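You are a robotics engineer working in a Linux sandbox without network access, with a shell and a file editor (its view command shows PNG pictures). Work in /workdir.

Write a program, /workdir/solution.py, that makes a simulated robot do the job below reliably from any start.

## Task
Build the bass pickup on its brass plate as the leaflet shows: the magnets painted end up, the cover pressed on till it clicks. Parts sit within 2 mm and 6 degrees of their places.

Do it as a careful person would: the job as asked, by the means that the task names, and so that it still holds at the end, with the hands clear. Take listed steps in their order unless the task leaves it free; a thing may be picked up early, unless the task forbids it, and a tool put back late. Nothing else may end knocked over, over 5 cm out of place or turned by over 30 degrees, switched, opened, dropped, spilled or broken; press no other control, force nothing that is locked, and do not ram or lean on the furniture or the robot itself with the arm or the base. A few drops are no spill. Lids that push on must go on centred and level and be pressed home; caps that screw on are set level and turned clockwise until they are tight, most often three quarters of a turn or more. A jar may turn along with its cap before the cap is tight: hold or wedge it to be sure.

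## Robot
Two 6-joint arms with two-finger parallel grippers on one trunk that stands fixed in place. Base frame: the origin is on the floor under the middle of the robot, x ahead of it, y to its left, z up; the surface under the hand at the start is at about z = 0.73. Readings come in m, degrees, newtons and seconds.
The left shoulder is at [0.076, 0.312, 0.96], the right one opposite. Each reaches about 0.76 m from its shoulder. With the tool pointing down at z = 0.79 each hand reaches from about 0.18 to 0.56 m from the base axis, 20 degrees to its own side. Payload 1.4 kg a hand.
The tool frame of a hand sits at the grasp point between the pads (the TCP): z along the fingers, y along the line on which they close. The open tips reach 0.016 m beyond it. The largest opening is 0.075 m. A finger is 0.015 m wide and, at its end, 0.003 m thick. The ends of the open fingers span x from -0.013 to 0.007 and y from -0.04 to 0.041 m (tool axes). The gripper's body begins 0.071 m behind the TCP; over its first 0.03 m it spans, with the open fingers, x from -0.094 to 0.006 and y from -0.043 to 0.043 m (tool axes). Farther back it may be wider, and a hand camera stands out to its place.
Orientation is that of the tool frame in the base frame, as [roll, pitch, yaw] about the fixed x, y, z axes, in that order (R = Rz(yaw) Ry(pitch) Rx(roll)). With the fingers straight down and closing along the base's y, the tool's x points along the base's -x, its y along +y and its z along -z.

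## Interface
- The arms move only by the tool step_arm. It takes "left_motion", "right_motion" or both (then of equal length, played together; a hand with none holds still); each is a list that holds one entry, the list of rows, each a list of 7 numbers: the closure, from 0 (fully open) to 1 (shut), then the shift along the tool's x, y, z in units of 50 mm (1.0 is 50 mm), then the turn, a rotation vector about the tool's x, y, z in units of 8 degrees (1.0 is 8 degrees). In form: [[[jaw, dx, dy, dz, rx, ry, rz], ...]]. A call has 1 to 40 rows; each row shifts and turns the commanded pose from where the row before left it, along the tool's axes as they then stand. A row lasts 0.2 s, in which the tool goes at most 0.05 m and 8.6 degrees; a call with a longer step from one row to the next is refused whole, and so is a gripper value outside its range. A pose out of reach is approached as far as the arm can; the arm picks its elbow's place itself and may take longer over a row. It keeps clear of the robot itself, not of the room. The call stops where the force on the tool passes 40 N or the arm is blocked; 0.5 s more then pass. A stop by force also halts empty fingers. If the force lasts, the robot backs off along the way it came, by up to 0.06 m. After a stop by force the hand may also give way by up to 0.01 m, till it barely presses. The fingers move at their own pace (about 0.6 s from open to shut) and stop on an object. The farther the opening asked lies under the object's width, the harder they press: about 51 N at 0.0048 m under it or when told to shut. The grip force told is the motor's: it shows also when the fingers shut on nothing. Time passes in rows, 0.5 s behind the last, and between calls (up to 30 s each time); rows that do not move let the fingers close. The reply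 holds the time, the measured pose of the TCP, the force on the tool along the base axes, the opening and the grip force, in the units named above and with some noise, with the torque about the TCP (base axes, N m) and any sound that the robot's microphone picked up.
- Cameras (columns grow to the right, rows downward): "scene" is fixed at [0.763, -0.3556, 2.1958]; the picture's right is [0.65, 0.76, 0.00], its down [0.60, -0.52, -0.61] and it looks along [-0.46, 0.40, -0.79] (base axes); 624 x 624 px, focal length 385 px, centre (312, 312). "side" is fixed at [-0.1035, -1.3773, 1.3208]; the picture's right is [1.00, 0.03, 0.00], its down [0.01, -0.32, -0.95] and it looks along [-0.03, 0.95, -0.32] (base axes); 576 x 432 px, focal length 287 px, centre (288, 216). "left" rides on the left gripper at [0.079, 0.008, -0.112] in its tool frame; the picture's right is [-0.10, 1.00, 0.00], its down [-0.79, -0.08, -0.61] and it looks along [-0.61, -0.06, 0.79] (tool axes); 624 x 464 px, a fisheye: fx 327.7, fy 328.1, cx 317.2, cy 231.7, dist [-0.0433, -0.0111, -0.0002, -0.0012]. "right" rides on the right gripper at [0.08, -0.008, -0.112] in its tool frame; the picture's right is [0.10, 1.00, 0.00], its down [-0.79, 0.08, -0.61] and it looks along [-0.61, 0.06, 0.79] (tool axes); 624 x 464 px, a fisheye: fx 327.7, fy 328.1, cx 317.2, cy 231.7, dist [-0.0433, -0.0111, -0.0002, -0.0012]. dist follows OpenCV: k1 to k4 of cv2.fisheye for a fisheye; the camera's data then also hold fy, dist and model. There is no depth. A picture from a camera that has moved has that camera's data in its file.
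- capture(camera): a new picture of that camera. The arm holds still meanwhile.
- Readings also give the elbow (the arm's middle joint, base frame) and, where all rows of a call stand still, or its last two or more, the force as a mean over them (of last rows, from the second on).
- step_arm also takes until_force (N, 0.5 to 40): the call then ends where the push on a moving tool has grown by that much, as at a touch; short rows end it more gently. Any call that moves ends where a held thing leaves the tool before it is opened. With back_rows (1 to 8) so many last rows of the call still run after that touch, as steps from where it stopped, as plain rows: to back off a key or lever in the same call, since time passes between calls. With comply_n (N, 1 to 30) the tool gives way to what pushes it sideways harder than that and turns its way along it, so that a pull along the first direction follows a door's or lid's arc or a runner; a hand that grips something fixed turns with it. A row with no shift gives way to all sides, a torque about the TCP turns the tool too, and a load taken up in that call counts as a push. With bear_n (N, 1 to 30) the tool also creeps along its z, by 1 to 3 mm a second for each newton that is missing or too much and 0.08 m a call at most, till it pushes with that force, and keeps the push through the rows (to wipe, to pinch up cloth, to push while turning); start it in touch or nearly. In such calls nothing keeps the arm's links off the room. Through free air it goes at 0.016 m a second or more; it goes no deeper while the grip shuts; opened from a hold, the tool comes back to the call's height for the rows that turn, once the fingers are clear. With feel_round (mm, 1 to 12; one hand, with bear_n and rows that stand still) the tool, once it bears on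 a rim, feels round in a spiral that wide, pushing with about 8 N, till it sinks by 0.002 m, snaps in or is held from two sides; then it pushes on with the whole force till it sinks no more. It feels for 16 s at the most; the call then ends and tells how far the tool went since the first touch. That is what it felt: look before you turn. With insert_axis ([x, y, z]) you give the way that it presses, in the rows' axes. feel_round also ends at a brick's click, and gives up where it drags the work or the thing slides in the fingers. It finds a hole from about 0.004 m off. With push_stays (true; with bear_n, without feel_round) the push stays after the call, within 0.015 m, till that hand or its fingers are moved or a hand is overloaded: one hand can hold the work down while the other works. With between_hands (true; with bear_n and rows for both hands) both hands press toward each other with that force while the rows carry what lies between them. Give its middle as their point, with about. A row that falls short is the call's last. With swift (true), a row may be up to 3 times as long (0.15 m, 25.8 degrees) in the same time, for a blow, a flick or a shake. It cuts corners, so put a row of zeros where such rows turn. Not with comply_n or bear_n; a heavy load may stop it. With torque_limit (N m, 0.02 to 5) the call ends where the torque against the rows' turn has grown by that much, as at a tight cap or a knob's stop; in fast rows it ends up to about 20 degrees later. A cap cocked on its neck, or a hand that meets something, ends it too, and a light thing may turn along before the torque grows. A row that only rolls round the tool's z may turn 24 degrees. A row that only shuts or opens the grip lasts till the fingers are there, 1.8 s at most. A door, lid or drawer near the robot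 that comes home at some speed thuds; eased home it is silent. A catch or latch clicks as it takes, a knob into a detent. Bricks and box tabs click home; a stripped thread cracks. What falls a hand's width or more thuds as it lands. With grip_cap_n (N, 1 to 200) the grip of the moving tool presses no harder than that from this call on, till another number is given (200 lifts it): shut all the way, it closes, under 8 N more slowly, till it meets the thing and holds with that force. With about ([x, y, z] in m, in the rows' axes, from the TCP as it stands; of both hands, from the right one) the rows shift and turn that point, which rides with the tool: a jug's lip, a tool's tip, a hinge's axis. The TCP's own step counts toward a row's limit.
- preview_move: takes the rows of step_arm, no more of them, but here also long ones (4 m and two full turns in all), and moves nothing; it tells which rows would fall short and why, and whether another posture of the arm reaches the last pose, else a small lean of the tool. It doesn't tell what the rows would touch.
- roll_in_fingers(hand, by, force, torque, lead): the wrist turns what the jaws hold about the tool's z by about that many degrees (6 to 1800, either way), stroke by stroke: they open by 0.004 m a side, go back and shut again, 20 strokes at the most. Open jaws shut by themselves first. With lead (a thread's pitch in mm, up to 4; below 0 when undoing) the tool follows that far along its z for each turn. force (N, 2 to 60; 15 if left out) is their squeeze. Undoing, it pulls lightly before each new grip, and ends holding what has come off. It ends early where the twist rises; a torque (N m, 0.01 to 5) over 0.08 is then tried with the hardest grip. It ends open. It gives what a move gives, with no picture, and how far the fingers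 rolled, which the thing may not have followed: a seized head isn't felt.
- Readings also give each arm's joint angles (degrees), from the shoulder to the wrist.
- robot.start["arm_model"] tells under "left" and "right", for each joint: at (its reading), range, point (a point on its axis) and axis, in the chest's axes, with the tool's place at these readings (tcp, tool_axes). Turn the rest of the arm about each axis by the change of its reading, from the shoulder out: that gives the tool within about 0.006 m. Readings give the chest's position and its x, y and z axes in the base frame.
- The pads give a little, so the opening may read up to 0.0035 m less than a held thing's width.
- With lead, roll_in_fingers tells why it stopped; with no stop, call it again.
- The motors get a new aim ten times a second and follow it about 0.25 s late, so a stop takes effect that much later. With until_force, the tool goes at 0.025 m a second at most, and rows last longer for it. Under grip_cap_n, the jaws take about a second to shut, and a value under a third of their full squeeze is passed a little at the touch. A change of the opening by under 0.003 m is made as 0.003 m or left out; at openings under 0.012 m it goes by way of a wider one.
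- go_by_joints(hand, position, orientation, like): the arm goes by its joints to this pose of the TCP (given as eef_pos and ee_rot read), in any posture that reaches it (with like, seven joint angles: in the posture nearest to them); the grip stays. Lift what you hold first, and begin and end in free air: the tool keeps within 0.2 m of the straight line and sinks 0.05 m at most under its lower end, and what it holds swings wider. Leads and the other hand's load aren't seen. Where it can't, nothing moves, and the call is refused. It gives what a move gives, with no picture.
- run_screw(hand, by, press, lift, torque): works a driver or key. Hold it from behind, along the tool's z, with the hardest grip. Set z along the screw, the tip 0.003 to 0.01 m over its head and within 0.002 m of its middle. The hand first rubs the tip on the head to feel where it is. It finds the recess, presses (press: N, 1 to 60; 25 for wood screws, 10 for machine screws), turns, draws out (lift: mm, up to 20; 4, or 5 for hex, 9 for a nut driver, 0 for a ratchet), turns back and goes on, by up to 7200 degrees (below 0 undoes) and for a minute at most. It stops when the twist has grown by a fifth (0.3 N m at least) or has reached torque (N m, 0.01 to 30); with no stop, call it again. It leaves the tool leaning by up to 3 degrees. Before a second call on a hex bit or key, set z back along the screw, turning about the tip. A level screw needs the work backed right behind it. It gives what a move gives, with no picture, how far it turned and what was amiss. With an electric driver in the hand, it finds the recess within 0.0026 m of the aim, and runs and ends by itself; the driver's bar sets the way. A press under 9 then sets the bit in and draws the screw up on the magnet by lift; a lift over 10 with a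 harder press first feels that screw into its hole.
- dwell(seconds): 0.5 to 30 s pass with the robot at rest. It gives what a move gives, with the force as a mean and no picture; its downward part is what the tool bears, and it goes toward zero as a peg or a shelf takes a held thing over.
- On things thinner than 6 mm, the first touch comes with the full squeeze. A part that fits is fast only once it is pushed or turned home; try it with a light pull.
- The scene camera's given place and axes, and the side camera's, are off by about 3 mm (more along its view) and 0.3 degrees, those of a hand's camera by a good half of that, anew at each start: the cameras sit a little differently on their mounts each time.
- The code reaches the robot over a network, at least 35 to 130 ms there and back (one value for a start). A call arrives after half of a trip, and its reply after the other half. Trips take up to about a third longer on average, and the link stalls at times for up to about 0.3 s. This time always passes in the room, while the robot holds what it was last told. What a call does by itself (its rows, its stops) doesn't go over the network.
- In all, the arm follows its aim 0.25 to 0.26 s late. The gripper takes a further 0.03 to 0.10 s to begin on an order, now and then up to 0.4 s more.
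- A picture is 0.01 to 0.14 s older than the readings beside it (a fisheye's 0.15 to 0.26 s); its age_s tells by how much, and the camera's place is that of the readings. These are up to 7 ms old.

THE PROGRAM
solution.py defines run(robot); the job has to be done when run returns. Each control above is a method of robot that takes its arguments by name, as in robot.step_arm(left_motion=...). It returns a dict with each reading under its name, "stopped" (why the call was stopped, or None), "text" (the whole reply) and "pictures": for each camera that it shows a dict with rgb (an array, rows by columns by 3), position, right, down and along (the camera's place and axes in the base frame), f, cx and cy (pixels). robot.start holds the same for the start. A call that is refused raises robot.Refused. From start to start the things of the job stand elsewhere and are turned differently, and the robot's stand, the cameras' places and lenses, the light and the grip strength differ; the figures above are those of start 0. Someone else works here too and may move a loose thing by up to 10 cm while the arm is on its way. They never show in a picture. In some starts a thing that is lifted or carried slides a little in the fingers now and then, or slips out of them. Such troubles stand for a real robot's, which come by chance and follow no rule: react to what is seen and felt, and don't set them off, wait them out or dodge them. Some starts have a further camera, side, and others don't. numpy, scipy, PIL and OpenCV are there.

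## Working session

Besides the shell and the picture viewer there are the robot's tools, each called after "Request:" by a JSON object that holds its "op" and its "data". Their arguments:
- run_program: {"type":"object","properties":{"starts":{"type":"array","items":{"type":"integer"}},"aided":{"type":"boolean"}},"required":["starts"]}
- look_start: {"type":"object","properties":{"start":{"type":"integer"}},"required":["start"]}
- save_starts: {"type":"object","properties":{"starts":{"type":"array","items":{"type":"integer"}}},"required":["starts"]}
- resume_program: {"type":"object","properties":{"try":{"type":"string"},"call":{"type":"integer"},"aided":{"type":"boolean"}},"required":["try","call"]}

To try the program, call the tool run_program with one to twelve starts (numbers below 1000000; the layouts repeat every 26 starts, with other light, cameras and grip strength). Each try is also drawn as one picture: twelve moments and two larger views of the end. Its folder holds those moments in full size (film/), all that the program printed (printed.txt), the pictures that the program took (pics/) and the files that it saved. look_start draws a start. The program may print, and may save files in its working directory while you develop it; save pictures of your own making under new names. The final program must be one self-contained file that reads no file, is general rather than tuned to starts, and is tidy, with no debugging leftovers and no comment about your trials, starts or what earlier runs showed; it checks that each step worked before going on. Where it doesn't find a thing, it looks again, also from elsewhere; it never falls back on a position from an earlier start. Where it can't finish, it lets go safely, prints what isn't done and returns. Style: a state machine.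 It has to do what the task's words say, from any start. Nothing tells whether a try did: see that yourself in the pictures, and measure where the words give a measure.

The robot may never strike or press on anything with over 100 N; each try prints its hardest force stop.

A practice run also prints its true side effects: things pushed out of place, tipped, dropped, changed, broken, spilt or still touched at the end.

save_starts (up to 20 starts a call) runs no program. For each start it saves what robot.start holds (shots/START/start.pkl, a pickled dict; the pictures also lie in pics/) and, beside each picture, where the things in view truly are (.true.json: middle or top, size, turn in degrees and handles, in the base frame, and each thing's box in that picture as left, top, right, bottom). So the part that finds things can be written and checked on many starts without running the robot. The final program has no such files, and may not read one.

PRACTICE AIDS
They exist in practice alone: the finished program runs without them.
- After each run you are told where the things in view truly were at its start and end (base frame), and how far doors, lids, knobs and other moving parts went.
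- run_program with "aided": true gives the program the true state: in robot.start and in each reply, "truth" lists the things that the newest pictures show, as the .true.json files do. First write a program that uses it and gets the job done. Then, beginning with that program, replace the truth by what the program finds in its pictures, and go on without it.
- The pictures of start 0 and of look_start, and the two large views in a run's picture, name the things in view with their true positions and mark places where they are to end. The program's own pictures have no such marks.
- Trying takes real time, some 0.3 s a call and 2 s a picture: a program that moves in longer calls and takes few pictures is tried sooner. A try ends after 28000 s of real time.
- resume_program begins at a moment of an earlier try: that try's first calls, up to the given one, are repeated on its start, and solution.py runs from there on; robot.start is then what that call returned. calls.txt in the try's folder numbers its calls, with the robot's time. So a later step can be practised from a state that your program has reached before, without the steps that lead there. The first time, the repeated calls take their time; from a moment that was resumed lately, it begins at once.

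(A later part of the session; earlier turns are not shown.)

Request:
{"op": "run_program", "data": {"starts": [0,11,6,3,1,9], "aided": true}}

```text
start 0: the program ran to its end; ended at 343 s after 237 calls; force stops 0; side effects: wj pickup cover is still touched; picture: runs/019_start0/film.png
truly, at the start (base frame, m): wound coil middle [0.458, 0.086, 0.746], turned -101.0 degrees; wound coil middle [0.461, -0.276, 0.744], turned -76.0 degrees; blue pole magnet middle [0.574, 0.097, 0.748], turned -90.0 degrees; red pole magnet middle [0.574, 0.129, 0.749], turned -90.0 degrees; red pole magnet middle [0.526, 0.065, 0.749], turned -90.0 degrees; blue pole magnet middle [0.526, 0.129, 0.748], turned -90.0 degrees; blue pole magnet middle [0.574, 0.065, 0.748], turned -90.0 degrees; red pole magnet middle [0.574, 0.033, 0.749], turned -90.0 degrees; red pole magnet middle [0.526, 0.097, 0.749], turned -90.0 degrees; blue pole magnet middle [0.526, 0.033, 0.748], turned -90.0 degrees; black pickup cover middle [0.542, -0.277, 0.744], turned 177.0 degrees; brass pickup plate middle [0.55, -0.05, 0.743], turned -90.0 degrees; pickup kit board middle [0.55, -0.05, 0.738], turned -90.0 degrees; yellow band t-shirt middle [0.655, 0.414, 0.765], its own corners (two of the hem, then the upper outer ends) [[0.65, 0.333, 0.732], [0.632, 0.409, 0.731], [0.753, 0.43, 0.731], [0.582, 0.353, 0.733]], the middle of its top edge [0.708, 0.506, 0.732], 17% lying open
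truly, at the end (base frame, m): wound coil middle [0.562, -0.051, 0.749], turned -89.0 degrees; wound coil middle [0.54, -0.051, 0.749], turned -90.0 degrees; blue pole magnet middle [0.574, 0.096, 0.748], turned -90.0 degrees; red pole magnet middle [0.574, 0.128, 0.749], turned -90.0 degrees; red pole magnet middle [0.526, 0.064, 0.749], turned -90.0 degrees; blue pole magnet middle [0.526, 0.128, 0.748], turned -90.0 degrees; blue pole magnet middle [0.574, 0.064, 0.748], turned -90.0 degrees; red pole magnet middle [0.574, 0.032, 0.749], turned -90.0 degrees; red pole magnet middle [0.526, 0.096, 0.749], turned -90.0 degrees; blue pole magnet middle [0.526, 0.032, 0.748], turned -90.0 degrees; black pickup cover middle [0.551, -0.051, 0.751], turned -90.0 degrees; brass pickup plate middle [0.551, -0.051, 0.743], turned -90.0 degrees; pickup kit board middle [0.55, -0.051, 0.738], turned -90.0 degrees; pickup leaflet middle [0.834, 0.029, 0.863], turned -92.0 degrees; yellow band t-shirt middle [0.655, 0.414, 0.765], its own corners (two of the hem, then the upper outer ends) [[0.65, 0.333, 0.732], [0.632, 0.409, 0.731], [0.753, 0.43, 0.731], [0.582, 0.353, 0.733]], the middle of its top edge [0.708, 0.506, 0.732], 17% lying open; orange cloth middle [0.719, -0.464, 0.749], its own corners [[0.625, -0.498, 0.731], [0.696, -0.543, 0.731], [0.746, -0.429, 0.753], [0.67, -0.437, 0.731]], 22% lying open

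start 11: the program ran to its end; ended at 447 s after 284 calls; force stops 0; side effects: wj pickup cover is still touched; picture: runs/019_start11/film.png
truly, at the start (base frame, m): wound coil middle [0.449, 0.131, 0.744], turned -108.0 degrees; wound coil middle [0.588, -0.166, 0.746], turned 70.0 degrees; blue pole magnet middle [0.526, 0.179, 0.748], turned -90.0 degrees; red pole magnet middle [0.526, 0.147, 0.749], turned -90.0 degrees; black pickup cover middle [0.482, -0.197, 0.747], turned 105.0 degrees; brass pickup plate middle [0.55, 0.0, 0.743], turned -90.0 degrees; pickup kit board middle [0.55, 0.0, 0.738], turned -90.0 degrees
truly, at the end (base frame, m): wound coil middle [0.541, -0.002, 0.749], turned -90.0 degrees; wound coil middle [0.563, -0.002, 0.749], turned 90.0 degrees; blue pole magnet middle [0.575, 0.146, 0.748], turned -90.0 degrees; red pole magnet middle [0.575, 0.178, 0.749], turned -90.0 degrees; red pole magnet middle [0.527, 0.114, 0.749], turned -90.0 degrees; blue pole magnet middle [0.527, 0.178, 0.748], turned -90.0 degrees; blue pole magnet middle [0.575, 0.114, 0.748], turned -90.0 degrees; red pole magnet middle [0.575, 0.082, 0.749], turned -90.0 degrees; red pole magnet middle [0.527, 0.146, 0.749], turned -90.0 degrees; blue pole magnet middle [0.527, 0.082, 0.748], turned -90.0 degrees; black pickup cover middle [0.551, -0.002, 0.752], turned -90.0 degrees; brass pickup plate middle [0.551, -0.002, 0.743], turned -90.0 degrees; pickup kit board middle [0.551, -0.002, 0.738], turned -90.0 degrees; pickup leaflet middle [0.83, 0.095, 0.863], turned -82.0 degrees; care case middle [0.845, -0.11, 0.546], turned -90.0 degrees; yellow band t-shirt middle [0.655, 0.464, 0.765], its own corners (two of the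 hem, then the upper outer ends) [[0.65, 0.383, 0.732], [0.632, 0.459, 0.731], [0.753, 0.48, 0.731], [0.582, 0.403, 0.733]], the middle of its top edge [0.708, 0.556, 0.732], 17% lying open

start 6: the program ran to its end; ended at 341 s after 257 calls; force stops 0; side effects: wj pickup cover is still touched; picture: runs/019_start6/film.png
truly, at the start (base frame, m): wound coil middle [0.627, 0.047, 0.746], turned 138.0 degrees; wound coil middle [0.56, -0.085, 0.746], turned -95.0 degrees; blue pole magnet middle [0.574, 0.197, 0.748], turned -90.0 degrees; red pole magnet middle [0.574, 0.229, 0.749], turned -90.0 degrees; red pole magnet middle [0.526, 0.165, 0.749], turned -90.0 degrees; blue pole magnet middle [0.526, 0.229, 0.748], turned -90.0 degrees; blue pole magnet middle [0.574, 0.165, 0.748], turned -90.0 degrees; red pole magnet middle [0.574, 0.133, 0.749], turned -90.0 degrees; red pole magnet middle [0.526, 0.197, 0.749], turned -90.0 degrees; blue pole magnet middle [0.526, 0.133, 0.748], turned -90.0 degrees; black pickup cover middle [0.445, -0.169, 0.743], turned -75.0 degrees; brass pickup plate middle [0.55, 0.05, 0.743], turned -90.0 degrees; pickup kit board middle [0.55, 0.05, 0.738], turned -90.0 degrees
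truly, at the end (base frame, m): wound coil middle [0.54, 0.053, 0.749], turned 90.0 degrees; wound coil middle [0.562, 0.053, 0.749], turned -89.0 degrees; red pole magnet middle [0.575, 0.231, 0.749], turned -90.0 degrees; red pole magnet middle [0.527, 0.167, 0.749], turned -89.0 degrees; blue pole magnet middle [0.527, 0.231, 0.748], turned -89.0 degrees; blue pole magnet middle [0.575, 0.167, 0.748], turned -89.0 degrees; red pole magnet middle [0.575, 0.135, 0.749], turned -89.0 degrees; red pole magnet middle [0.527, 0.199, 0.749], turned -89.0 degrees; blue pole magnet middle [0.527, 0.135, 0.748], turned -89.0 degrees; black pickup cover middle [0.552, 0.053, 0.751], turned -90.0 degrees; brass pickup plate middle [0.551, 0.053, 0.743], turned -90.0 degrees; pickup kit board middle [0.551, 0.053, 0.738], turned -90.0 degrees; pickup leaflet middle [0.839, 0.055, 0.863], turned -92.0 degrees; order board middle [0.545, -0.41, 0.539], turned -90.0 degrees

start 3: the program ran to its end; ended at 442 s after 306 calls; force stops 0; side effects: wj pickup cover is still touched; picture: runs/019_start3/film.png
truly, at the start (base frame, m): wound coil middle [0.604, -0.034, 0.744], turned -42.0 degrees; wound coil middle [0.517, -0.292, 0.746], turned 84.0 degrees; blue pole magnet middle [0.524, 0.047, 0.748], turned -90.0 degrees; red pole magnet middle [0.524, 0.079, 0.749], turned -90.0 degrees; red pole magnet middle [0.476, 0.015, 0.749], turned -90.0 degrees; blue pole magnet middle [0.476, 0.079, 0.748], turned -90.0 degrees; red pole magnet middle [0.476, 0.047, 0.749], turned -90.0 degrees; blue pole magnet middle [0.476, -0.017, 0.748], turned -90.0 degrees; black pickup cover middle [0.417, -0.268, 0.747], turned 28.0 degrees; brass pickup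 plate middle [0.5, -0.1, 0.743], turned -90.0 degrees; pickup kit board middle [0.5, -0.1, 0.738], turned -90.0 degrees; white order box left side middle [0.411, -0.232, 0.536], turned to 0.0 degrees (shut 90.0, open 0.0)
truly, at the end (base frame, m): wound coil middle [0.49, -0.1, 0.749], turned 90.0 degrees; wound coil middle [0.512, -0.1, 0.749], turned 90.0 degrees; blue pole magnet middle [0.524, 0.046, 0.748], turned -90.0 degrees; red pole magnet middle [0.524, 0.078, 0.749], turned -90.0 degrees; red pole magnet middle [0.476, 0.014, 0.749], turned -90.0 degrees; blue pole magnet middle [0.476, 0.079, 0.748], turned -87.0 degrees; blue pole magnet middle [0.524, 0.014, 0.748], turned -90.0 degrees; red pole magnet middle [0.524, -0.018, 0.749], turned -90.0 degrees; red pole magnet middle [0.476, 0.046, 0.749], turned -90.0 degrees; blue pole magnet middle [0.476, -0.018, 0.748], turned -90.0 degrees; black pickup cover middle [0.501, -0.1, 0.752], turned -90.0 degrees; brass pickup plate middle [0.501, -0.1, 0.743], turned -90.0 degrees; pickup kit board middle [0.501, -0.101, 0.738], turned -90.0 degrees; pickup leaflet middle [0.784, -0.115, 0.863], turned -94.0 degrees; white order box left side middle [0.411, -0.232, 0.536], turned to 0.0 degrees (shut 90.0, open 0.0); yellow band t-shirt middle [0.605, 0.364, 0.765], its own corners (two of the hem, then the upper outer ends) [[0.6, 0.283, 0.732], [0.582, 0.359, 0.731], [0.703, 0.38, 0.731], [0.532, 0.303, 0.733]], the middle of its top edge [0.658, 0.456, 0.732], 17% lying open
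truly, parts that move: white order box left side turns from 90 (shut) to 0 (open) degrees: 0 at the start, 0 to 0 on the way, 0 at the end

start 1: the program ran to its end; ended at 366 s after 155 calls; force stops 0; side effects: none; picture: runs/019_start1/film.png
truly, at the start (base frame, m): wound coil middle [0.604, -0.11, 0.744], turned -164.0 degrees; wound coil middle [0.483, -0.239, 0.737], turned 26.0 degrees; blue pole magnet middle [0.524, 0.147, 0.748], turned -90.0 degrees; red pole magnet middle [0.524, 0.179, 0.749], turned -90.0 degrees; red pole magnet middle [0.476, 0.115, 0.749], turned -90.0 degrees; blue pole magnet middle [0.476, 0.179, 0.748], turned -90.0 degrees; blue pole magnet middle [0.524, 0.115, 0.748], turned -90.0 degrees; red pole magnet middle [0.524, 0.083, 0.749], turned -90.0 degrees; red pole magnet middle [0.476, 0.147, 0.749], turned -90.0 degrees; blue pole magnet middle [0.476, 0.083, 0.748], turned -90.0 degrees; black pickup cover middle [0.488, -0.121, 0.747], turned -64.0 degrees; pickup kit board middle [0.5, 0.0, 0.738], turned -90.0 degrees; brass pickup plate middle [0.5, 0.0, 0.743], turned -90.0 degrees; yellow band t-shirt middle [0.605, 0.464, 0.765], its own corners (two of the hem, then the upper outer ends) [[0.6, 0.383, 0.732], [0.582, 0.459, 0.731], [0.703, 0.48, 0.731], [0.532, 0.403, 0.733]], the middle of its top edge [0.658, 0.556, 0.732], 17% lying open
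truly, at the end (base frame, m): wound coil middle [0.604, -0.11, 0.744], turned -164.0 degrees; wound coil middle [0.511, 0.0, 0.749], turned 90.0 degrees; blue pole magnet middle [0.524, 0.147, 0.748], turned -90.0 degrees; red pole magnet middle [0.524, 0.179, 0.749], turned -90.0 degrees; red pole magnet middle [0.476, 0.115, 0.749], turned -90.0 degrees; blue pole magnet middle [0.476, 0.179, 0.748], turned -90.0 degrees; blue pole magnet middle [0.524, 0.115, 0.748], turned -90.0 degrees; red pole magnet middle [0.524, 0.083, 0.749], turned -90.0 degrees; red pole magnet middle [0.476, 0.147, 0.749], turned -90.0 degrees; blue pole magnet middle [0.476, 0.083, 0.748], turned -90.0 degrees; black pickup cover middle [0.488, -0.121, 0.747], turned -64.0 degrees; yellow band t-shirt middle [0.605, 0.464, 0.765], its own corners (two of the hem, then the upper outer ends) [[0.6, 0.383, 0.732], [0.582, 0.459, 0.731], [0.703, 0.48, 0.731], [0.532, 0.403, 0.733]], the middle of its top edge [0.658, 0.556, 0.732], 17% lying open; orange cloth middle [0.669, -0.414, 0.749], its own corners [[0.575, -0.448, 0.731], [0.646, -0.493, 0.731], [0.696, -0.379, 0.753], [0.62, -0.387, 0.731]], 22% lying open; pickup kit board middle [0.5, 0.0, 0.738], turned -90.0 degrees; order board middle [0.495, -0.46, 0.539], turned -90.0 degrees; brass pickup plate middle [0.5, -0.001, 0.743], turned -90.0 degrees
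Not done: a coil part isn't in place; a cover part isn't in place (no way to take the coil part).

start 9: the program ran to its end; ended at 391 s after 267 calls; force stops 0; side effects: wj pickup cover is still touched; picture: runs/019_start9/film.png
truly, at the start (base frame, m): wound coil middle [0.586, -0.285, 0.746], turned -61.0 degrees; wound coil middle [0.51, -0.235, 0.746], turned -95.0 degrees; blue pole magnet middle [0.524, 0.047, 0.748], turned -90.0 degrees; red pole magnet middle [0.524, 0.079, 0.749], turned -90.0 degrees; red pole magnet middle [0.476, 0.015, 0.749], turned -90.0 degrees; blue pole magnet middle [0.476, 0.079, 0.748], turned -90.0 degrees; red pole magnet middle [0.524, -0.017, 0.749], turned -90.0 degrees; red pole magnet middle [0.476, 0.047, 0.749], turned -90.0 degrees; blue pole magnet middle [0.476, -0.017, 0.748], turned -90.0 degrees; black pickup cover middle [0.448, -0.235, 0.747], turned -87.0 degrees; brass pickup plate middle [0.5, -0.1, 0.743], turned -90.0 degrees; pickup kit board middle [0.5, -0.1, 0.738], turned -90.0 degrees; yellow band t-shirt middle [0.605, 0.364, 0.765], its own corners (two of the hem, then the upper outer ends) [[0.6, 0.283, 0.732], [0.582, 0.359, 0.731], [0.703, 0.38, 0.731], [0.532, 0.303, 0.733]], the middle of its top edge [0.658, 0.456, 0.732], 17% lying open
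truly, at the end (base frame, m): wound coil middle [0.511, -0.101, 0.749], turned 90.0 degrees; wound coil middle [0.489, -0.101, 0.749], turned -90.0 degrees; blue pole magnet middle [0.524, 0.046, 0.748], turned -90.0 degrees; red pole magnet middle [0.524, 0.078, 0.749], turned -90.0 degrees; red pole magnet middle [0.476, 0.014, 0.749], turned -90.0 degrees; blue pole magnet middle [0.476, 0.078, 0.748], turned -90.0 degrees; blue pole magnet middle [0.524, 0.014, 0.748], turned -90.0 degrees; red pole magnet middle [0.524, -0.018, 0.749], turned -90.0 degrees; red pole magnet middle [0.476, 0.046, 0.749], turned -90.0 degrees; blue pole magnet middle [0.476, -0.018, 0.748], turned -90.0 degrees; black pickup cover middle [0.5, -0.102, 0.752], turned -90.0 degrees; brass pickup plate middle [0.5, -0.101, 0.743], turned -90.0 degrees; pickup kit board middle [0.5, -0.101, 0.738], turned -90.0 degrees; pickup leaflet middle [0.783, -0.081, 0.863], turned -98.0 degrees; yellow band t-shirt middle [0.605, 0.364, 0.765], its own corners (two of the hem, then the upper outer ends) [[0.6, 0.283, 0.732], [0.582, 0.359, 0.731], [0.703, 0.38, 0.731], [0.532, 0.303, 0.733]], the middle of its top edge [0.658, 0.456, 0.732], 17% lying open; red scrap dish middle [0.505, -0.148, 0.39], turned -90.0 degrees
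```

```bash
cd /workdir && ls runs | tail -20 && grep -h TRIAL runs/019_start*/log.txt | head -150; cat dev/r7.py
```

```text
015_start4
015_start9
016_start1
016_start11
016_start12
016_start9
017_start1
017_start9
018_start0
018_start11
018_start2
018_start4
018_start6
018_start9
019_start0
019_start1
019_start11
019_start3
019_start6
019_start9
TRIAL r 36 first circle off [-0.83 -0.53] peck [-1.72 -0.49  5.47] [[0.9, 1.0, -4.3]] end [-0.56  0.22  0.69] IN
TRIAL r 36 first cross off [0.6  0.16] peck [ 0.62 -0.58  5.16] [[-1.0, 0.5, -4.2]] end [-0.28 -0.12  0.93] IN
TRIAL r 36 first circle off [-0.81 -0.13] peck [-1.35 -0.75  5.46] [[0.9, 0.6, -4.2]] end [-0.45 -0.67  0.84] IN
TRIAL r 36 first peck off [-0.04 -0.68] peck [-0.27 -0.2   4.52] [] end [-0.27 -0.2   4.52] IN
TRIAL r 36 first peck off [ 0.47 -0.77] peck [ 0.34 -0.2   2.93] [] end [ 0.34 -0.2   2.93] IN
TRIAL r 36 first peck off [-0.22  0.03] peck [ 0.29 -0.57  4.16] [] end [ 0.29 -0.57  4.16] IN
TRIAL r 36 first peck off [-0.14  0.17] peck [-0.48 -0.14  3.5 ] [] end [-0.48 -0.14  3.5 ] IN
TRIAL r 28 second peck off [0.48 0.91] peck [ 0.39 -0.08  3.96] [] end [ 0.39 -0.08  3.96] IN
TRIAL r 28 second peck off [-0.43  0.3 ] peck [0.53 0.72 3.67] [] end [0.53 0.72 3.67] IN
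TRIAL r 28 second peck off [ 0.39 -0.41] peck [ 0.31 -0.04  3.85] [] end [ 0.31 -0.04  3.85] IN
TRIAL r 28 second circle off [-1.    0.95] peck [-2.23  0.34  5.61] [[2.0, 0.3, -1.4]] end [ 0.34 -0.01  3.75] IN
TRIAL r 28 second peck off [-0.4  -0.37] peck [ 0.09 -0.6   4.59] [] end [ 0.09 -0.6   4.59] IN
TRIAL r 28 second cross off [0.78 0.17] peck [-0.81  0.19  5.18] [[0.1, -0.2, -1.0], [-0.0, -0.8, -1.1], [-0.3, -0.3, -0.9]] end [-0.43 -0.74  4.32] IN
TRIAL r 28 second peck off [-0.06  0.55] peck [-0.62  0.29  4.41] [] end [-0.62  0.29  4.41] IN
TRIAL r 28 first peck off [-0.83 -0.53] peck [ 0.11 -0.47  4.03] [] end [ 0.11 -0.47  4.03] IN
TRIAL r 28 first circle off [0.6  0.16] peck [1.69 0.05 5.88] [[-1.3, -0.6, -3.8]] end [-0.03 -1.14  1.79] IN
TRIAL r 28 first cross off [-0.81 -0.13] peck [-0.2   1.29  5.84] [[2.2, 1.1, -0.1], [1.8, 0.9, -0.0], [0.1, -1.8, -3.9]] end [ 0.39 -0.43  1.64] IN
TRIAL r 28 first circle off [-0.04 -0.68] peck [-1.68 -0.15  5.94] [[2.0, -0.4, -5.1]] end [-0.06 -0.63  0.56] IN
TRIAL r 28 first cross off [ 0.47 -0.77] peck [ 2.   -0.89  5.82] [[0.2, 0.9, -0.2], [-0.6, 2.0, -0.4], [-2.0, 0.0, -4.0]] end [-0.01 -0.55  1.51] IN
TRIAL r 28 first circle off [-0.22  0.03] peck [-2.22  0.64  5.53] [[1.9, -1.0, -5.1]] end [-0.19 -0.69  0.4 ] IN
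TRIAL r 28 first peck off [-0.14  0.17] peck [-0.12 -0.4   3.54] [] end [-0.12 -0.4   3.54] IN
TRIAL r 42 first peck off [-0.83 -0.53] peck [-0.03  0.02  2.2 ] [] end [-0.03  0.02  2.2 ] IN
TRIAL r 42 first peck off [0.6  0.16] peck [-0.09  0.09  3.08] [] end [-0.09  0.09  3.08] IN
TRIAL r 42 first peck off [-0.81 -0.13] peck [-0.33  0.38  1.81] [] end [-0.33  0.38  1.81] IN
TRIAL r 42 first peck off [-0.04 -0.68] peck [0.19 0.87 4.19] [] end [0.19 0.87 4.19] IN
TRIAL r 42 first circle off [ 0.47 -0.77] peck [ 2.1  -1.13  5.51] [[0.7, 0.8, -0.1], [-2.8, 1.8, -4.0]] end [-0.42 -0.41  1.67] IN
TRIAL r 42 first cross off [-0.22  0.03] peck [ 0.95 -0.35  5.37] [[-1.5, -0.2, -5.1]] end [-0.35 -0.69  0.1 ] IN
TRIAL r 42 first circle off [-0.14  0.17] peck [0.55 0.88 5.76] [[-0.9, -1.4, -5.3]] end [-0.13 -0.81  0.22] IN
TRIAL l -16 second circle off [0.48 0.91] peck [0.14 0.12 6.04] [[-0.8, -0.8, -0.9], [-1.4, -1.4, -0.9], [-1.7, -0.3, -2.9]] end [-1.84 -0.38  3.17] IN
TRIAL l -16 second cross off [-0.43  0.3 ] peck [-1.1  -0.82  5.28] [[0.3, 0.2, -0.2], [0.1, 0.8, 0.0], [-0.3, -0.1, 0.0]] end [-0.3   0.4   5.42] no
TRIAL l -16 second circle off [ 0.39 -0.41] peck [0.56 0.07 5.96] [[-0.7, 0.5, -0.7], [-0.5, -0.2, -0.7], [-1.5, 0.0, -2.1]] end [-1.22  0.03  4.02] IN
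TRIAL l -16 second cross off [-1.    0.95] peck [0.01 0.85 5.35] [[0.2, -0.6, -0.0], [0.7, -0.3, -0.1], [0.1, -1.3, -0.1]] end [0.35 0.54 5.52] no
TRIAL l -16 second circle off [-0.4  -0.37] peck [ 0.53 -1.44  5.85] [[-0.1, 0.3, -0.4], [-0.5, 1.1, -0.2], [0.2, 0.2, -0.1]] end [ 0.68 -0.86  5.77] no
TRIAL l -16 second cross off [0.78 0.17] peck [ 0.94 -0.14  5.91] [[-0.8, -0.9, -0.3], [-0.9, -0.2, -0.5], [-2.2, -1.0, -0.4]] end [-0.19  0.06  5.8 ] no
TRIAL l -16 second circle off [-0.06  0.55] peck [0.27 1.57 5.81] [[-0.1, -1.4, -0.3], [0.3, -1.1, -0.2], [-2.0, -3.2, -0.9]] end [-1.09 -0.69  4.59] IN
TRIAL r -24 first peck off [-0.83 -0.53] peck [-0.73 -0.44  4.48] [] end [-0.73 -0.44  4.48] IN
TRIAL r -24 first peck off [0.6  0.16] peck [-0.22 -0.1   2.95] [] end [-0.22 -0.1   2.95] IN
TRIAL r -24 first circle off [-0.81 -0.13] peck [-0.86 -0.52  5.4 ] [[0.6, -0.2, -3.3]] end [-0.41 -0.45  1.84] IN
TRIAL r -24 first peck off [-0.04 -0.68] peck [-0.69 -0.76  4.63] [] end [-0.69 -0.76  4.63] IN
TRIAL r -24 first peck off [ 0.47 -0.77] peck [ 0.2  -0.51  4.11] [] end [ 0.2  -0.51  4.11] IN
TRIAL r -24 first cross off [-0.22  0.03] peck [-0.21  0.03  5.01] [[-0.2, -0.5, -3.1]] end [-0.11 -0.46  2.05] IN
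TRIAL r -24 first peck off [-0.14  0.17] peck [-0.27  0.1   4.39] [] end [-0.27  0.1   4.39] IN
TRIAL l 42 second peck off [0.48 0.91] peck [0.56 0.98 4.36] [] end [0.56 0.98 4.36] IN
TRIAL l 42 second peck off [-0.43  0.3 ] peck [-0.02  0.44  2.32] [] end [-0.02  0.44  2.32] IN
TRIAL l 42 second peck off [ 0.39 -0.41] peck [0.29 0.29 1.98] [] end [0.29 0.29 1.98] IN
TRIAL r 0 second peck off [-0.4  -0.37] peck [ 0.14 -0.32  4.22] [] end [ 0.14 -0.32  4.22] IN
TRIAL r 0 second peck off [0.78 0.17] peck [ 0.56 -0.98  4.6 ] [] end [ 0.56 -0.98  4.6 ] IN
TRIAL r 0 second peck off [-0.06  0.55] peck [-0.2  -0.    4.25] [] end [-0.2  -0.    4.25] IN
TRIAL r 0 second peck off [-0.94  0.41] peck [-0.29 -0.96  4.33] [] end [-0.29 -0.96  4.33] IN
TRIAL r 0 second peck off [-0.25 -0.82] peck [ 0.16 -0.49  4.11] [] end [ 0.16 -0.49  4.11] IN
TRIAL r 0 second peck off [0.32 0.86] peck [0.05 0.13 4.39] [] end [0.05 0.13 4.39] IN
TRIAL r 0 second circle off [-0.59  0.26] peck [-0.65  0.02  4.81] [[1.2, -0.4, -0.5], [1.6, -0.6, -0.4], [1.4, -0.2, -0.2]] end [ 0.94 -1.08  3.99] IN
TRIAL l 42 first circle off [-0.83 -0.53] peck [-1.03 -1.74  5.66] [[0.1, 2.1, -4.9]] end [-0.66  0.64  0.16] IN
TRIAL l 42 first cross off [0.6  0.16] peck [ 1.27 -1.27  5.59] [[-2.0, 1.3, -4.6]] end [-0.4   0.88  0.74] IN
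TRIAL l 42 first circle off [-0.81 -0.13] peck [-0.71 -0.75  5.58] [[0.3, 1.3, -3.9]] end [-0.38  0.91  1.66] IN
TRIAL l 42 first cross off [-0.04 -0.68] peck [-0.02 -1.7   5.58] [[-0.5, 2.5, -4.6]] end [-0.26  0.96  0.89] IN
TRIAL l 42 first circle off [ 0.47 -0.77] peck [ 0.79 -0.97  5.76] [[-1.0, 1.3, -5.1]] end [-0.29  1.18  0.32] IN
TRIAL l 42 first peck off [-0.22  0.03] peck [0.21 0.4  3.36] [] end [0.21 0.4  3.36] IN
TRIAL l 42 first peck off [-0.14  0.17] peck [-0.66 -0.15  4.47] [] end [-0.66 -0.15  4.47] IN
TRIAL l 42 second peck off [0.48 0.91] peck [ 0.35 -0.17  3.71] [] end [ 0.35 -0.17  3.71] IN
TRIAL l 42 second peck off [-0.43  0.3 ] peck [-0.41  0.31  4.52] [] end [-0.41  0.31  4.52] IN
TRIAL l 42 second peck off [ 0.39 -0.41] peck [ 0.1  -0.56  4.02] [] end [ 0.1  -0.56  4.02] IN
TRIAL l 42 second circle off [-1.    0.95] peck [-0.79  0.62  5.19] [[0.8, -0.6, -1.2]] end [0.52 0.75 3.93] IN
TRIAL l 42 second peck off [-0.4  -0.37] peck [-0.11 -0.16  3.8 ] [] end [-0.11 -0.16  3.8 ] IN
TRIAL l 42 second peck off [0.78 0.17] peck [0.02 0.23 3.85] [] end [0.02 0.23 3.85] IN
TRIAL l 42 second peck off [-0.06  0.55] peck [-0.28  0.67  4.52] [] end [-0.28  0.67  4.52] IN
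TRIAL r -24 first peck off [-0.83 -0.53] peck [-0.25 -0.42  3.41] [] end [-0.25 -0.42  3.41] IN
TRIAL r -24 first circle off [0.6  0.16] peck [0.8  1.46 5.71] [[-0.9, -1.6, -4.9]] end [-0.27 -0.49  0.56] IN
TRIAL r -24 first cross off [-0.81 -0.13] peck [-0.48  1.51  5.72] [[2.2, 0.5, 0.4], [0.2, -1.6, -3.1]] end [-0.08 -0.46  2.45] IN
TRIAL r -24 first peck off [-0.04 -0.68] peck [-0.36  0.38  4.49] [] end [-0.36  0.38  4.49] IN
TRIAL r -24 first peck off [ 0.47 -0.77] peck [ 0.58 -0.51  4.24] [] end [ 0.58 -0.51  4.24] IN
TRIAL r -24 first peck off [-0.22  0.03] peck [-0.19  0.25  2.2 ] [] end [-0.19  0.25  2.2 ] IN
TRIAL r -24 first peck off [-0.14  0.17] peck [-0.24  0.38  4.39] [] end [-0.24  0.38  4.39] IN
TRIAL r 0 second circle off [0.48 0.91] peck [0.63 2.05 5.95] [[-0.8, -1.6, -1.8]] end [ 0.27 -0.51  3.97] IN
TRIAL r 0 second cross off [-0.43  0.3 ] peck [-0.79  0.93  5.89] [[1.0, -0.9, -2.8]] end [ 0.42 -0.59  2.29] IN
TRIAL r 0 second peck off [ 0.39 -0.41] peck [-0.42 -0.01  4.63] [] end [-0.42 -0.01  4.63] IN
TRIAL r 0 second circle off [-1.    0.95] peck [-0.16  1.4   5.9 ] [[1.1, -0.5, -0.1], [-0.0, -1.1, -3.0]] end [ 0.17 -0.55  2.81] IN
TRIAL r 0 second cross off [-0.4  -0.37] peck [-1.41  0.17  5.87] [[1.1, 0.3, -2.7]] end [-0.23  0.04  2.69] IN
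TRIAL r 0 second circle off [0.78 0.17] peck [-1.01  1.74  5.88] [[1.0, -1.9, -2.6]] end [ 0.21 -0.4   2.98] IN
TRIAL r 0 second cross off [-0.06  0.55] peck [-1.53  1.38  6.02] [[0.4, -0.2, -0.1], [0.9, -1.0, -3.0]] end [-0.32  0.13  3.24] IN
RNG = np.random.default_rng(3)
def set_on_pins(self):
    move = self.move; arm, entry = move.arm, PIN_TOP - PLATE_TOP
    aside = -4 * np.sign(move.goal.on_plate[0, 3]) * self.planner.beside_a_coil(move.part, move.goal)
    k = 0
    for i in range(14):
        self.rehearse(arm, self.held_at(entry + 3, shift=-aside * X))
        off = np.r_[RNG.uniform(-1, 1, 2), 0] * (i < 7)
        arm.descend(self.held_at(entry - 2.0, shift=off), 7.5 - 2.5, aside)
        beside, above = self.load_offset(); p0 = move.part.pose - self.bench.pose_of(move.goal); r0 = arm.reading; name = 'peck'; tr = []
        if above > 4.9 and beside < 4:
            name = ('circle', 'cross')[k % 2]; k += 1
            rest = self.held_at(entry - 1)
            for f in (0.5, 0.9, 1.4):
                angles = np.arange(0, 361, 45) if name == 'circle' else np.array([0, 180, 0, 90, 270, 90]) + 90 * f
                aims = [arm.aim_for(rest, turn(Z, a) @ (f, 0, -0.4)) for a in angles]
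                arm.aim_at(*aims, arm.aim_for(rest, -0.4 * Z), pace=5); arm.take_readings(arm.robot.dwell(seconds=0.5))
                d = difference(arm.reading @ frame(GRIP_POINT), r0 @ frame(GRIP_POINT))[:3]; tr.append(d.round(1).tolist())
                if d[2] < -1.2: break
            beside, above = self.load_offset()
        say('TRIAL', move.arm.side[0], move.pitch, 'second' if aside else 'first', name, 'off', off[:2], 'peck', p0[:3, 3], tr, 'end', (move.part.pose - self.bench.pose_of(move.goal))[:3, 3], 'IN' if above < 4.9 else 'no')
        if i >= 6 and beside < 2.5 and above < 4.9: return self.release
    raise Setback('coil')
Job.set_on_pins = set_on_pins
_slip = Job.slip_in; COUNT = [0]
def slip_in(self):
    while True:
        _slip(self); COUNT[0] += 1; say('COVER in', COUNT[0])
        if COUNT[0] >= 5: return None
        self.move.arm.go(raised(self.move.arm.pose, 24), pace=4)
Job.slip_in = slip_in
def run(robot):
    SEATS[2:10] = []
    WANTED['red'] = WANTED['blue'] = 4
    Job.inspect = lambda self: (setattr(self, 'inspections_left', 0), self.choose)[1]
    drive(robot, cap=600)
```

```bash
cd /workdir && wc -l src/*.py && cat src/g_job.py
```

```text
  131 src/a_geometry.py
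  186 src/b_vision.py
   91 src/c_search.py
  255 src/d_arm.py
  265 src/e_bench.py
  193 src/f_plan.py
  420 src/g_job.py
 1541 total
CARRY_HEIGHT = 32.0
SQUEEZES = {"coil": 20, "cover": 22, "red": 40, "blue": 40}
PRESS_FORCES = {"coil": (7,), "cover": (12, 20, 28, 36), "red": (3,), "blue": (3,)}
OVERVIEWS = [(430, 110, 940, 15), (400, 40, 960, 25), (440, 200, 950, 10), (380, 150, 980, 30)]
SEARCH_POINTS = [(0, -190), (90, -170), (-90, -170), (90, 0), (90, 150), (-90, 150), (-90, 0), (0, 130), (0, 0),
                 (0, -290), (0, 270), (-170, -200), (-170, 0), (-170, 200), (130, -280), (130, 260)]
PATIENCE = 8


def between_pads(in_hand, hold):
    """The nearest pose of a part in the hand that the flat pads allow."""
    across = in_hand[:3, :3] @ hold[:3, 1]
    squared = displaced(in_hand, np.r_[0, 0, 0, np.degrees(np.cross(across, Y))])
    squared[1, 3] = 0
    return squared


class Job:
    """The state machine. Each state is a method that returns the next state; a Setback leads to recover."""

    def __init__(self, robot):
        self.robot = robot
        self.arms = [Arm(robot, side) for side in ("right", "left")]
        self.bench = Bench()
        self.planner = Planner(self.arms, self.bench)
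        self.working = self.move = self.proud = self.trouble = None
        self.board_known = self.clicked = False
        self.setbacks = self.most_seated = 0
        self.inspections_left = 3

    def run(self):
        state = self.get_ready
        while state:
            state = self.step(state)

    def step(self, state):
        try:
            return state()
        except (Setback, self.robot.Refused, np.linalg.LinAlgError) as trouble:
            self.trouble = trouble
            self.setbacks += 1
            if state == self.finish:
                return self.report
            return self.recover if self.setbacks <= PATIENCE else self.finish

    # Moves that several states share.

    def use(self, arm):
        if self.working not in (None, arm):
            self.park(self.working)
        self.working = arm

    def rise(self, arm, height=CARRY_HEIGHT):
        """Lifts the hand and its load to this height, drawing in where straight up is out of reach."""
        for _ in range(3):
            points = hand_points(arm.pose, arm.opening)
            if arm.load:
                points = np.vstack([points, place(arm.pose @ arm.load_in_hand, arm.load.outline)])
            lift = height - points[:, 2].min()
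            if lift < 4:
                return
            outward = place(inv(arm.world), arm.kinematics.points[0]) - arm.pose[:3, 3]
            outward = outward * (-1, -1, 0) / norm(outward[:2])
            poses = [frame((lift + 3) * (Z + slant * outward)) @ arm.pose for slant in (0, -0.4, 0.4, -1)]
            arm.go(next((pose for pose in poses if arm.slack(pose) > 0), poses[0]), pace=10)

    def park(self, arm):
        self.rise(arm, 40)
        arm.swing_to(frame((280, arm.outward * 340, 890), hand_axes(0, -10)), self.bench.leaflet)
        self.working = None

    def travel(self, arm, pose):
        self.use(arm)
        self.rise(arm)
        arm.swing_to(arm.reading_for(pose), self.bench.leaflet)

    def look(self, arm, at_pickup=False):
        """Looks, and checks that the load is still held and the board in its place."""
        for _ in range(2):
            view = self.bench.look(arm)
            if arm.load and not arm.grips(arm.load):
                raise Setback(f"the {arm.load.kind} part slipped out")
            if view.located or not (at_pickup or view.misses_board):
                return view
        self.board_known = False
        raise Setback("the board isn't where it was")

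    def look_from(self, arm, pose):
        self.travel(arm, pose)
        arm.set_opening(FULL_OPENING)
        return self.look(arm)

    def rehearse(self, arm, pose, at_pickup=True):
        """Descends to a pose in free air and looks, to learn what the next descent has to allow for."""
        arm.descend(pose, 10)
        view = self.look(arm, at_pickup)
        arm.note_lead()
        return view

    def held_at(self, height, lean=(0, 0, 0), shift=(0, 0, 0)):
        """The tool's pose with the load this high above its goal, tipped about the middle of its foot, and shifted."""
        move = self.move
        goal = raised(self.bench.pose_of(move.goal), height) @ flat(0, 0, 0, move.spin)
        foot = goal[:3, 3] - move.part.size[2] * Z
        return frame(shift) @ turned_about(goal @ inv(move.arm.load_in_hand), foot, from_rotvec(lean))

    def load_offset(self):
        self.look(self.move.arm, at_pickup=True)
        return self.bench.offset(self.move.part, self.move.goal)

    # The states.

    def get_ready(self):
        for arm in self.arms:
            arm.swing_to(frame((280, arm.outward * 340, 890), hand_axes(0, -10)))
        for arm in self.arms:
            if not arm.calibrate_camera():
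                arm.swing_to(frame((380, arm.outward * 240, 900), hand_axes(0, 0)))
                arm.calibrate_camera()
        return self.find_kit

    def find_kit(self):
        """Finds the board with each hand's camera, and whatever else shows from there."""
        bench, world, leaflet = self.bench, None, np.inf
        loads = [arm.load for arm in self.arms]
        bench.parts = [part for part in bench.parts if part.seat or part.kind in MAGNETS or part in loads]
        for arm in sorted(self.arms, key=lambda arm: bool(arm.load)):
            self.use(arm)
            for x, y, z, pitch in OVERVIEWS:
                arm.swing_to(frame((x, arm.outward * y, z), hand_axes(0, pitch)))
                view = View(arm.picture(), arm.reading @ arm.mount)
                view.hide_gripper(arm.reading, arm.opening)
                if arm.load:
                    view.cover_up(view.blind, place(arm.reading @ arm.load_in_hand, arm.load.outline), 4)
                fit = find_board(view)
                if fit:
                    break
            else:
                raise Setback("the kit's board doesn't show")
            world = flat(*fit.pose[:2, 3], BOARD_TOP_IN_BASE, yaw_of(fit.pose)) if world is None else world
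            view.pose = inv(fit.pose) @ view.pose
            arm.start_afresh(world)
            arm.saw_itself_at(view.pose @ inv(arm.mount), 1.0)
            bench.search(view)
            bench.leaflet = leaflet = min(leaflet, leaflet_foot(view, bench.mask(view)) or np.inf)
        self.board_known = True
        return self.choose

    def survey(self):
        """Looks for missing parts, first where one was last seen."""
        last = self.bench.last_loss
        points = SEARCH_POINTS if last is None else [last] + sorted(SEARCH_POINTS, key=lambda p: norm(p - last))
        for x, y in points:
            arm, pose = self.planner.viewpoint(np.array([x, y, 10.0]))
            if arm:
                view = self.look_from(arm, pose)
                if view.located:
                    self.bench.search(view)
            if not self.bench.missing():
                return self.choose
        self.setbacks += 2
        raise Setback("not found: " + ", ".join(self.bench.missing()))

    def choose(self):
        """Picks the next step of the leaflet."""
        free = [seat for seat in SEATS if not self.bench.taker_of(seat)]
        if len(SEATS) - len(free) > self.most_seated:
            self.most_seated, self.setbacks, self.planner.failures = len(SEATS) - len(free), 0, []
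        if self.clicked:
            return self.finish
        if not self.board_known:
            return self.find_kit
        if self.working and self.working.load:
            return self.place_anew
        if self.proud or not free:
            return self.press
        if self.bench.missing():
            return self.survey
        if free[0].kind == "cover" and self.inspections_left:
            return self.inspect
        self.move = self.planner.plan_for(free[0])
        if not self.move:
            for part in [part for part in self.bench.parts if part.kind == free[0].kind and not part.seat]:
                self.bench.forget(part)
            raise Setback(f"no way to take the {free[0].kind} part")
        return self.approach

    def approach(self):
        """Comes down over the part, and plans anew if it doesn't lie as expected."""
        move = self.move
        arm, part, planned = move.arm, move.part, move.part.pose
        self.travel(arm, raised(part.pose @ move.pick, HOVER))
        arm.set_opening(move.opening)
        for close in (False, True):
            view = self.rehearse(arm, self.over_part(), at_pickup=False) if close else self.look(arm)
            if part.kind in MAGNETS and view.located:
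                self.bench.confirm_standing(view, part)
            change = difference(part.pose, planned)
            if part not in self.bench.parts or norm(change[:3]) > 6 or norm(change[3:]) > 6:
                self.setbacks += 0.5
                self.bench.search(view)
                return self.choose if self.setbacks <= PATIENCE else self.finish
        return self.surround

    def over_part(self):
        """The pose straight over the pick at which the fingers are just clear of the part and its neighbours."""
        pick = self.move.part.pose @ self.move.pick
        lift = depth_of(self.move.hold) + 6
        while lift < HOVER - 15 and self.bench.gap_to(hand_points(raised(pick, lift), self.move.opening)) < 5:
            lift += 2
        return raised(pick, lift)

    def surround(self):
        """Brings the open fingers down on either side of the part."""
        move = self.move
        arm, part = move.arm, move.part
        for _ in range(4):
            pick = raised(part.pose @ move.pick, 1.2)
            arm.descend(pick, (self.over_part() - pick)[2, 3] + 2)
            self.look(arm)
            miss = difference(arm.pose @ frame(GRIP_POINT), part.pose @ move.pick @ frame(GRIP_POINT))
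            if part not in self.bench.parts or norm(miss[:2]) > 7:
                break
            if norm(miss[:2]) < 2.0 and miss[2] < 4.5:
                return self.grasp
            self.rehearse(arm, self.over_part(), at_pickup=False)
        raise Setback(f"the {part.kind} part isn't between the fingers")

    def grasp(self):
        """Shuts the fingers. The arm settles as they move, so the grip is measured and, if need be, made again."""
        move = self.move
        arm, part, depth = move.arm, move.part, depth_of(move.hold)
        leeway = 0.85 if self.planner.beside_a_coil(part, move.goal) else 2.8
        for _ in range(9):
            arm.set_opening(0, grip_cap_n=SQUEEZES[part.kind])
            view = self.bench.look(arm)
            in_hand = between_pads(inv(arm.pose) @ part.pose, move.hold)
            excess = depth_of(inv(in_hand)) - depth
            if part in self.bench.parts and arm.grips(part) and abs(excess) < leeway:
                arm.load, arm.load_in_hand = part, in_hand
                self.bench.follow_load(arm, view)
                arm.go(raised(arm.pose, 14), pace=3)
                return self.carry
            arm.set_opening(move.opening)
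            if part not in self.bench.parts or not 0.5 < abs(excess) < 8:
                break
            arm.aim_at(raised(arm.aim, 0.8 * excess), pace=3)
        raise Setback(f"the grip on the {part.kind} part is amiss")

    def carry(self):
        move = self.move
        self.rise(move.arm)
        self.look(move.arm)
        self.travel(move.arm, self.held_at(CARRY_HEIGHT))
        self.look(move.arm, at_pickup=True)
        if not isinstance(move.goal, Seat):
            return self.set_down
        return self.set_on_pins if move.part.kind == "coil" else self.slip_in

    def set_down(self):
        arm = self.move.arm
        self.rehearse(arm, self.held_at(6))
        arm.descend(self.held_at(-1.5), 20)
        return self.release

    def set_on_pins(self):
        """Lowers a coil onto its pins, starting over wherever it catches."""
        move = self.move
        arm, entry = move.arm, PIN_TOP - PLATE_TOP
        aside = -4 * np.sign(move.goal.on_plate[0, 3]) * self.planner.beside_a_coil(move.part, move.goal)
        for _ in range(8):
            self.rehearse(arm, self.held_at(entry + 3, shift=-aside * X))
            arm.descend(self.held_at(entry - 4.5), 7.5, aside)
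            beside, above = self.load_offset()
            if beside < 2.5 and above < 4.6:
                return self.release
        raise Setback("a coil doesn't go onto its pins")

    def slip_in(self):
        """Dips the low edge of a tipped magnet or the cover below the coils' top, draws it to its stop, rights it and lowers it."""
        move = self.move
        arm, part, lean, way, entry = move.arm, move.part, move.lean, move.way, SIZES["coil"][2]
        backs, dip, enough = ((2.5, 4, 1.5, 3, 2.5), 1.5, 10.5) if part.kind in MAGNETS else ((5, 6, 4, 6, 5), 0, 4.0)
        for back in backs:
            self.rehearse(arm, self.held_at(entry + 5.5 - dip, lean, -back * way))
            arm.descend(self.held_at(entry - dip, lean, -back * way), 10)
            home = arm.aim_for(self.held_at(self.planner.drop(move, inv(arm.load_in_hand))), -0.6 * Z)
            arm.aim_at(arm.aim_for(self.held_at(entry - dip, lean, -back * way), -1.2 * Z),
                       arm.aim_for(self.held_at(entry - dip, lean), 2 * way - 1.2 * Z),
                       arm.aim_for(self.held_at(entry - 2), 2 * way - 1.5 * Z), home, pace=2.5)
            beside, above = self.load_offset()
            if beside < 4.5 and enough < above < entry - 0.7:
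                arm.aim_at(raised(home, -3), pace=2)
                beside, above = self.load_offset()
            if beside < 4.5 and above < enough:
                return self.release
            arm.go(raised(arm.pose, 16), pace=4)
        raise Setback(f"the {part.kind} part doesn't go into its seat")

    def release(self):
        move = self.move
        arm, part = move.arm, move.part
        arm.set_opening(move.release)
        arm.load = None
        part.pose, part.seen_from = self.bench.pose_of(move.goal).copy(), np.inf
        seated = isinstance(move.goal, Seat)
        if seated and part.kind == "cover":
            part.seat = move.goal
        arm.go(raised(arm.pose, 24), pace=5)
        view = self.look(arm)
        if seated and not part.seat:
            self.judge(view, part, move.goal)
        return self.choose

    def judge(self, view, part, seat):
        """Takes a coil or magnet as seated, or as needing a press, if this view shows it at its seat."""
        if part.kind in MAGNETS and view.located:
            self.bench.confirm_inserted(view, part, seat)
        if part not in self.bench.parts:
            raise Setback(f"the {part.kind} part doesn't show at its place")
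        beside, above = self.bench.offset(part, seat)
        if part.kind == "coil" and (beside > 2.0 or above > 7.0):
            raise Setback("a coil is off its pins")
        if above > (1.4 if part.kind == "coil" else 2.2):
            self.proud = (part, seat)
        else:
            part.seat = seat
            part.level(self.bench.pose_of(seat)[2, 3])

    def inspect(self):
        """Checks from the side that every magnet is down in its hole, before the cover hides them."""
        self.inspections_left -= 1
        arm, pose = self.planner.viewpoint(np.array([0, 0, 18.0]), 60, (20, 10, 30, 0))
        if arm:
            view = self.look_from(arm, pose)
            for magnet in [part for part in self.bench.parts if part.kind in MAGNETS]:
                seat, magnet.seat = magnet.seat, None
                self.judge(view, magnet, seat)
                if self.proud:
                    return self.choose
        self.inspections_left = 0
        return self.choose

    def press(self):
        """Presses a part that stands proud, or else the cover, with the shut fingertips: harder until it clicks."""
        part, seat = self.proud or (self.bench.taker_of(SEATS[-1]), SEATS[-1])
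        self.move = move = self.planner.press(part)
        if not move:
            raise Setback(f"no way to press the {part.kind} part")
        arm = move.arm
        self.travel(arm, raised(part.pose @ move.hold, 30))
        arm.set_opening(0, grip_cap_n=10)
        self.look(arm, at_pickup=True)
        self.rehearse(arm, raised(part.pose @ move.hold, 10))
        arm.descend(part.pose @ move.hold, 14)
        touch, arm.heard_click = arm.aim, False
        try:
            for aim in [arm.aim_for(part.pose @ move.hold, -force * Z) for force in PRESS_FORCES[part.kind]]:
                if not arm.heard_click:
                    arm.aim_at(aim, aim, aim, pace=8)
        finally:
            self.clicked = part.kind == "cover" and arm.heard_click
        arm.aim_at(touch, raised(touch, 34), pace=8)
        if part.kind == "cover":
            if not self.clicked:
                raise Setback("the cover hasn't clicked")
            return self.choose
        arm.set_opening(60)
        self.proud = None
        self.judge(self.look(arm), part, seat)
        if self.proud:
            raise Setback(f"the {part.kind} part isn't home")
        return self.choose

    def recover(self):
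        """Gets clear after a setback, and notes the posture that failed."""
        arm = self.working
        if self.move and self.move not in self.planner.failures:
            self.planner.failures.append(self.move)
        if arm and arm.load and not arm.grips(arm.load):
            self.bench.forget(arm.load)
            self.bench.last_loss, arm.load = arm.pose[:2, 3], None
        if arm and (self.board_known or self.bench.parts):
            self.rise(arm)
        return self.choose

    def place_anew(self):
        """Takes a part that is still in the hand on to its goal or, after repeated failures, to a free spot."""
        move = self.move
        self.look(move.arm)
        move.hold = inv(move.arm.load_in_hand)
        spots = list(self.planner.free_spots(move.part))
        for goal in [move.goal, *spots] if self.setbacks < 3 else [*spots, move.goal]:
            move.goal = goal
            if self.planner.plan_placing(move) < np.inf:
                return self.carry
        return self.finish

    def finish(self):
        """Puts down what is still held, and takes the hands away."""
        arm = self.working
        if arm and arm.load:
            outline = place(arm.pose @ arm.load_in_hand, arm.load.outline)
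            arm.go(raised(arm.pose, -self.bench.gap_to(outline, but=arm.load)), pace=3)
            arm.set_opening(arm.load.size[0] + 8)
            arm.load = None
        if arm:
            self.park(arm)
        return self.report

    def report(self):
        undone = [f"a {seat.kind} part isn't in place" for seat in SEATS if not self.bench.taker_of(seat)]
        if self.clicked:
            print("The pickup is built, and its cover has clicked.")
        else:
            print(f"Not done: {'; '.join(undone) or 'the cover is on but not pressed home'} ({self.trouble}).")


def run(robot):
    Job(robot).run()
```

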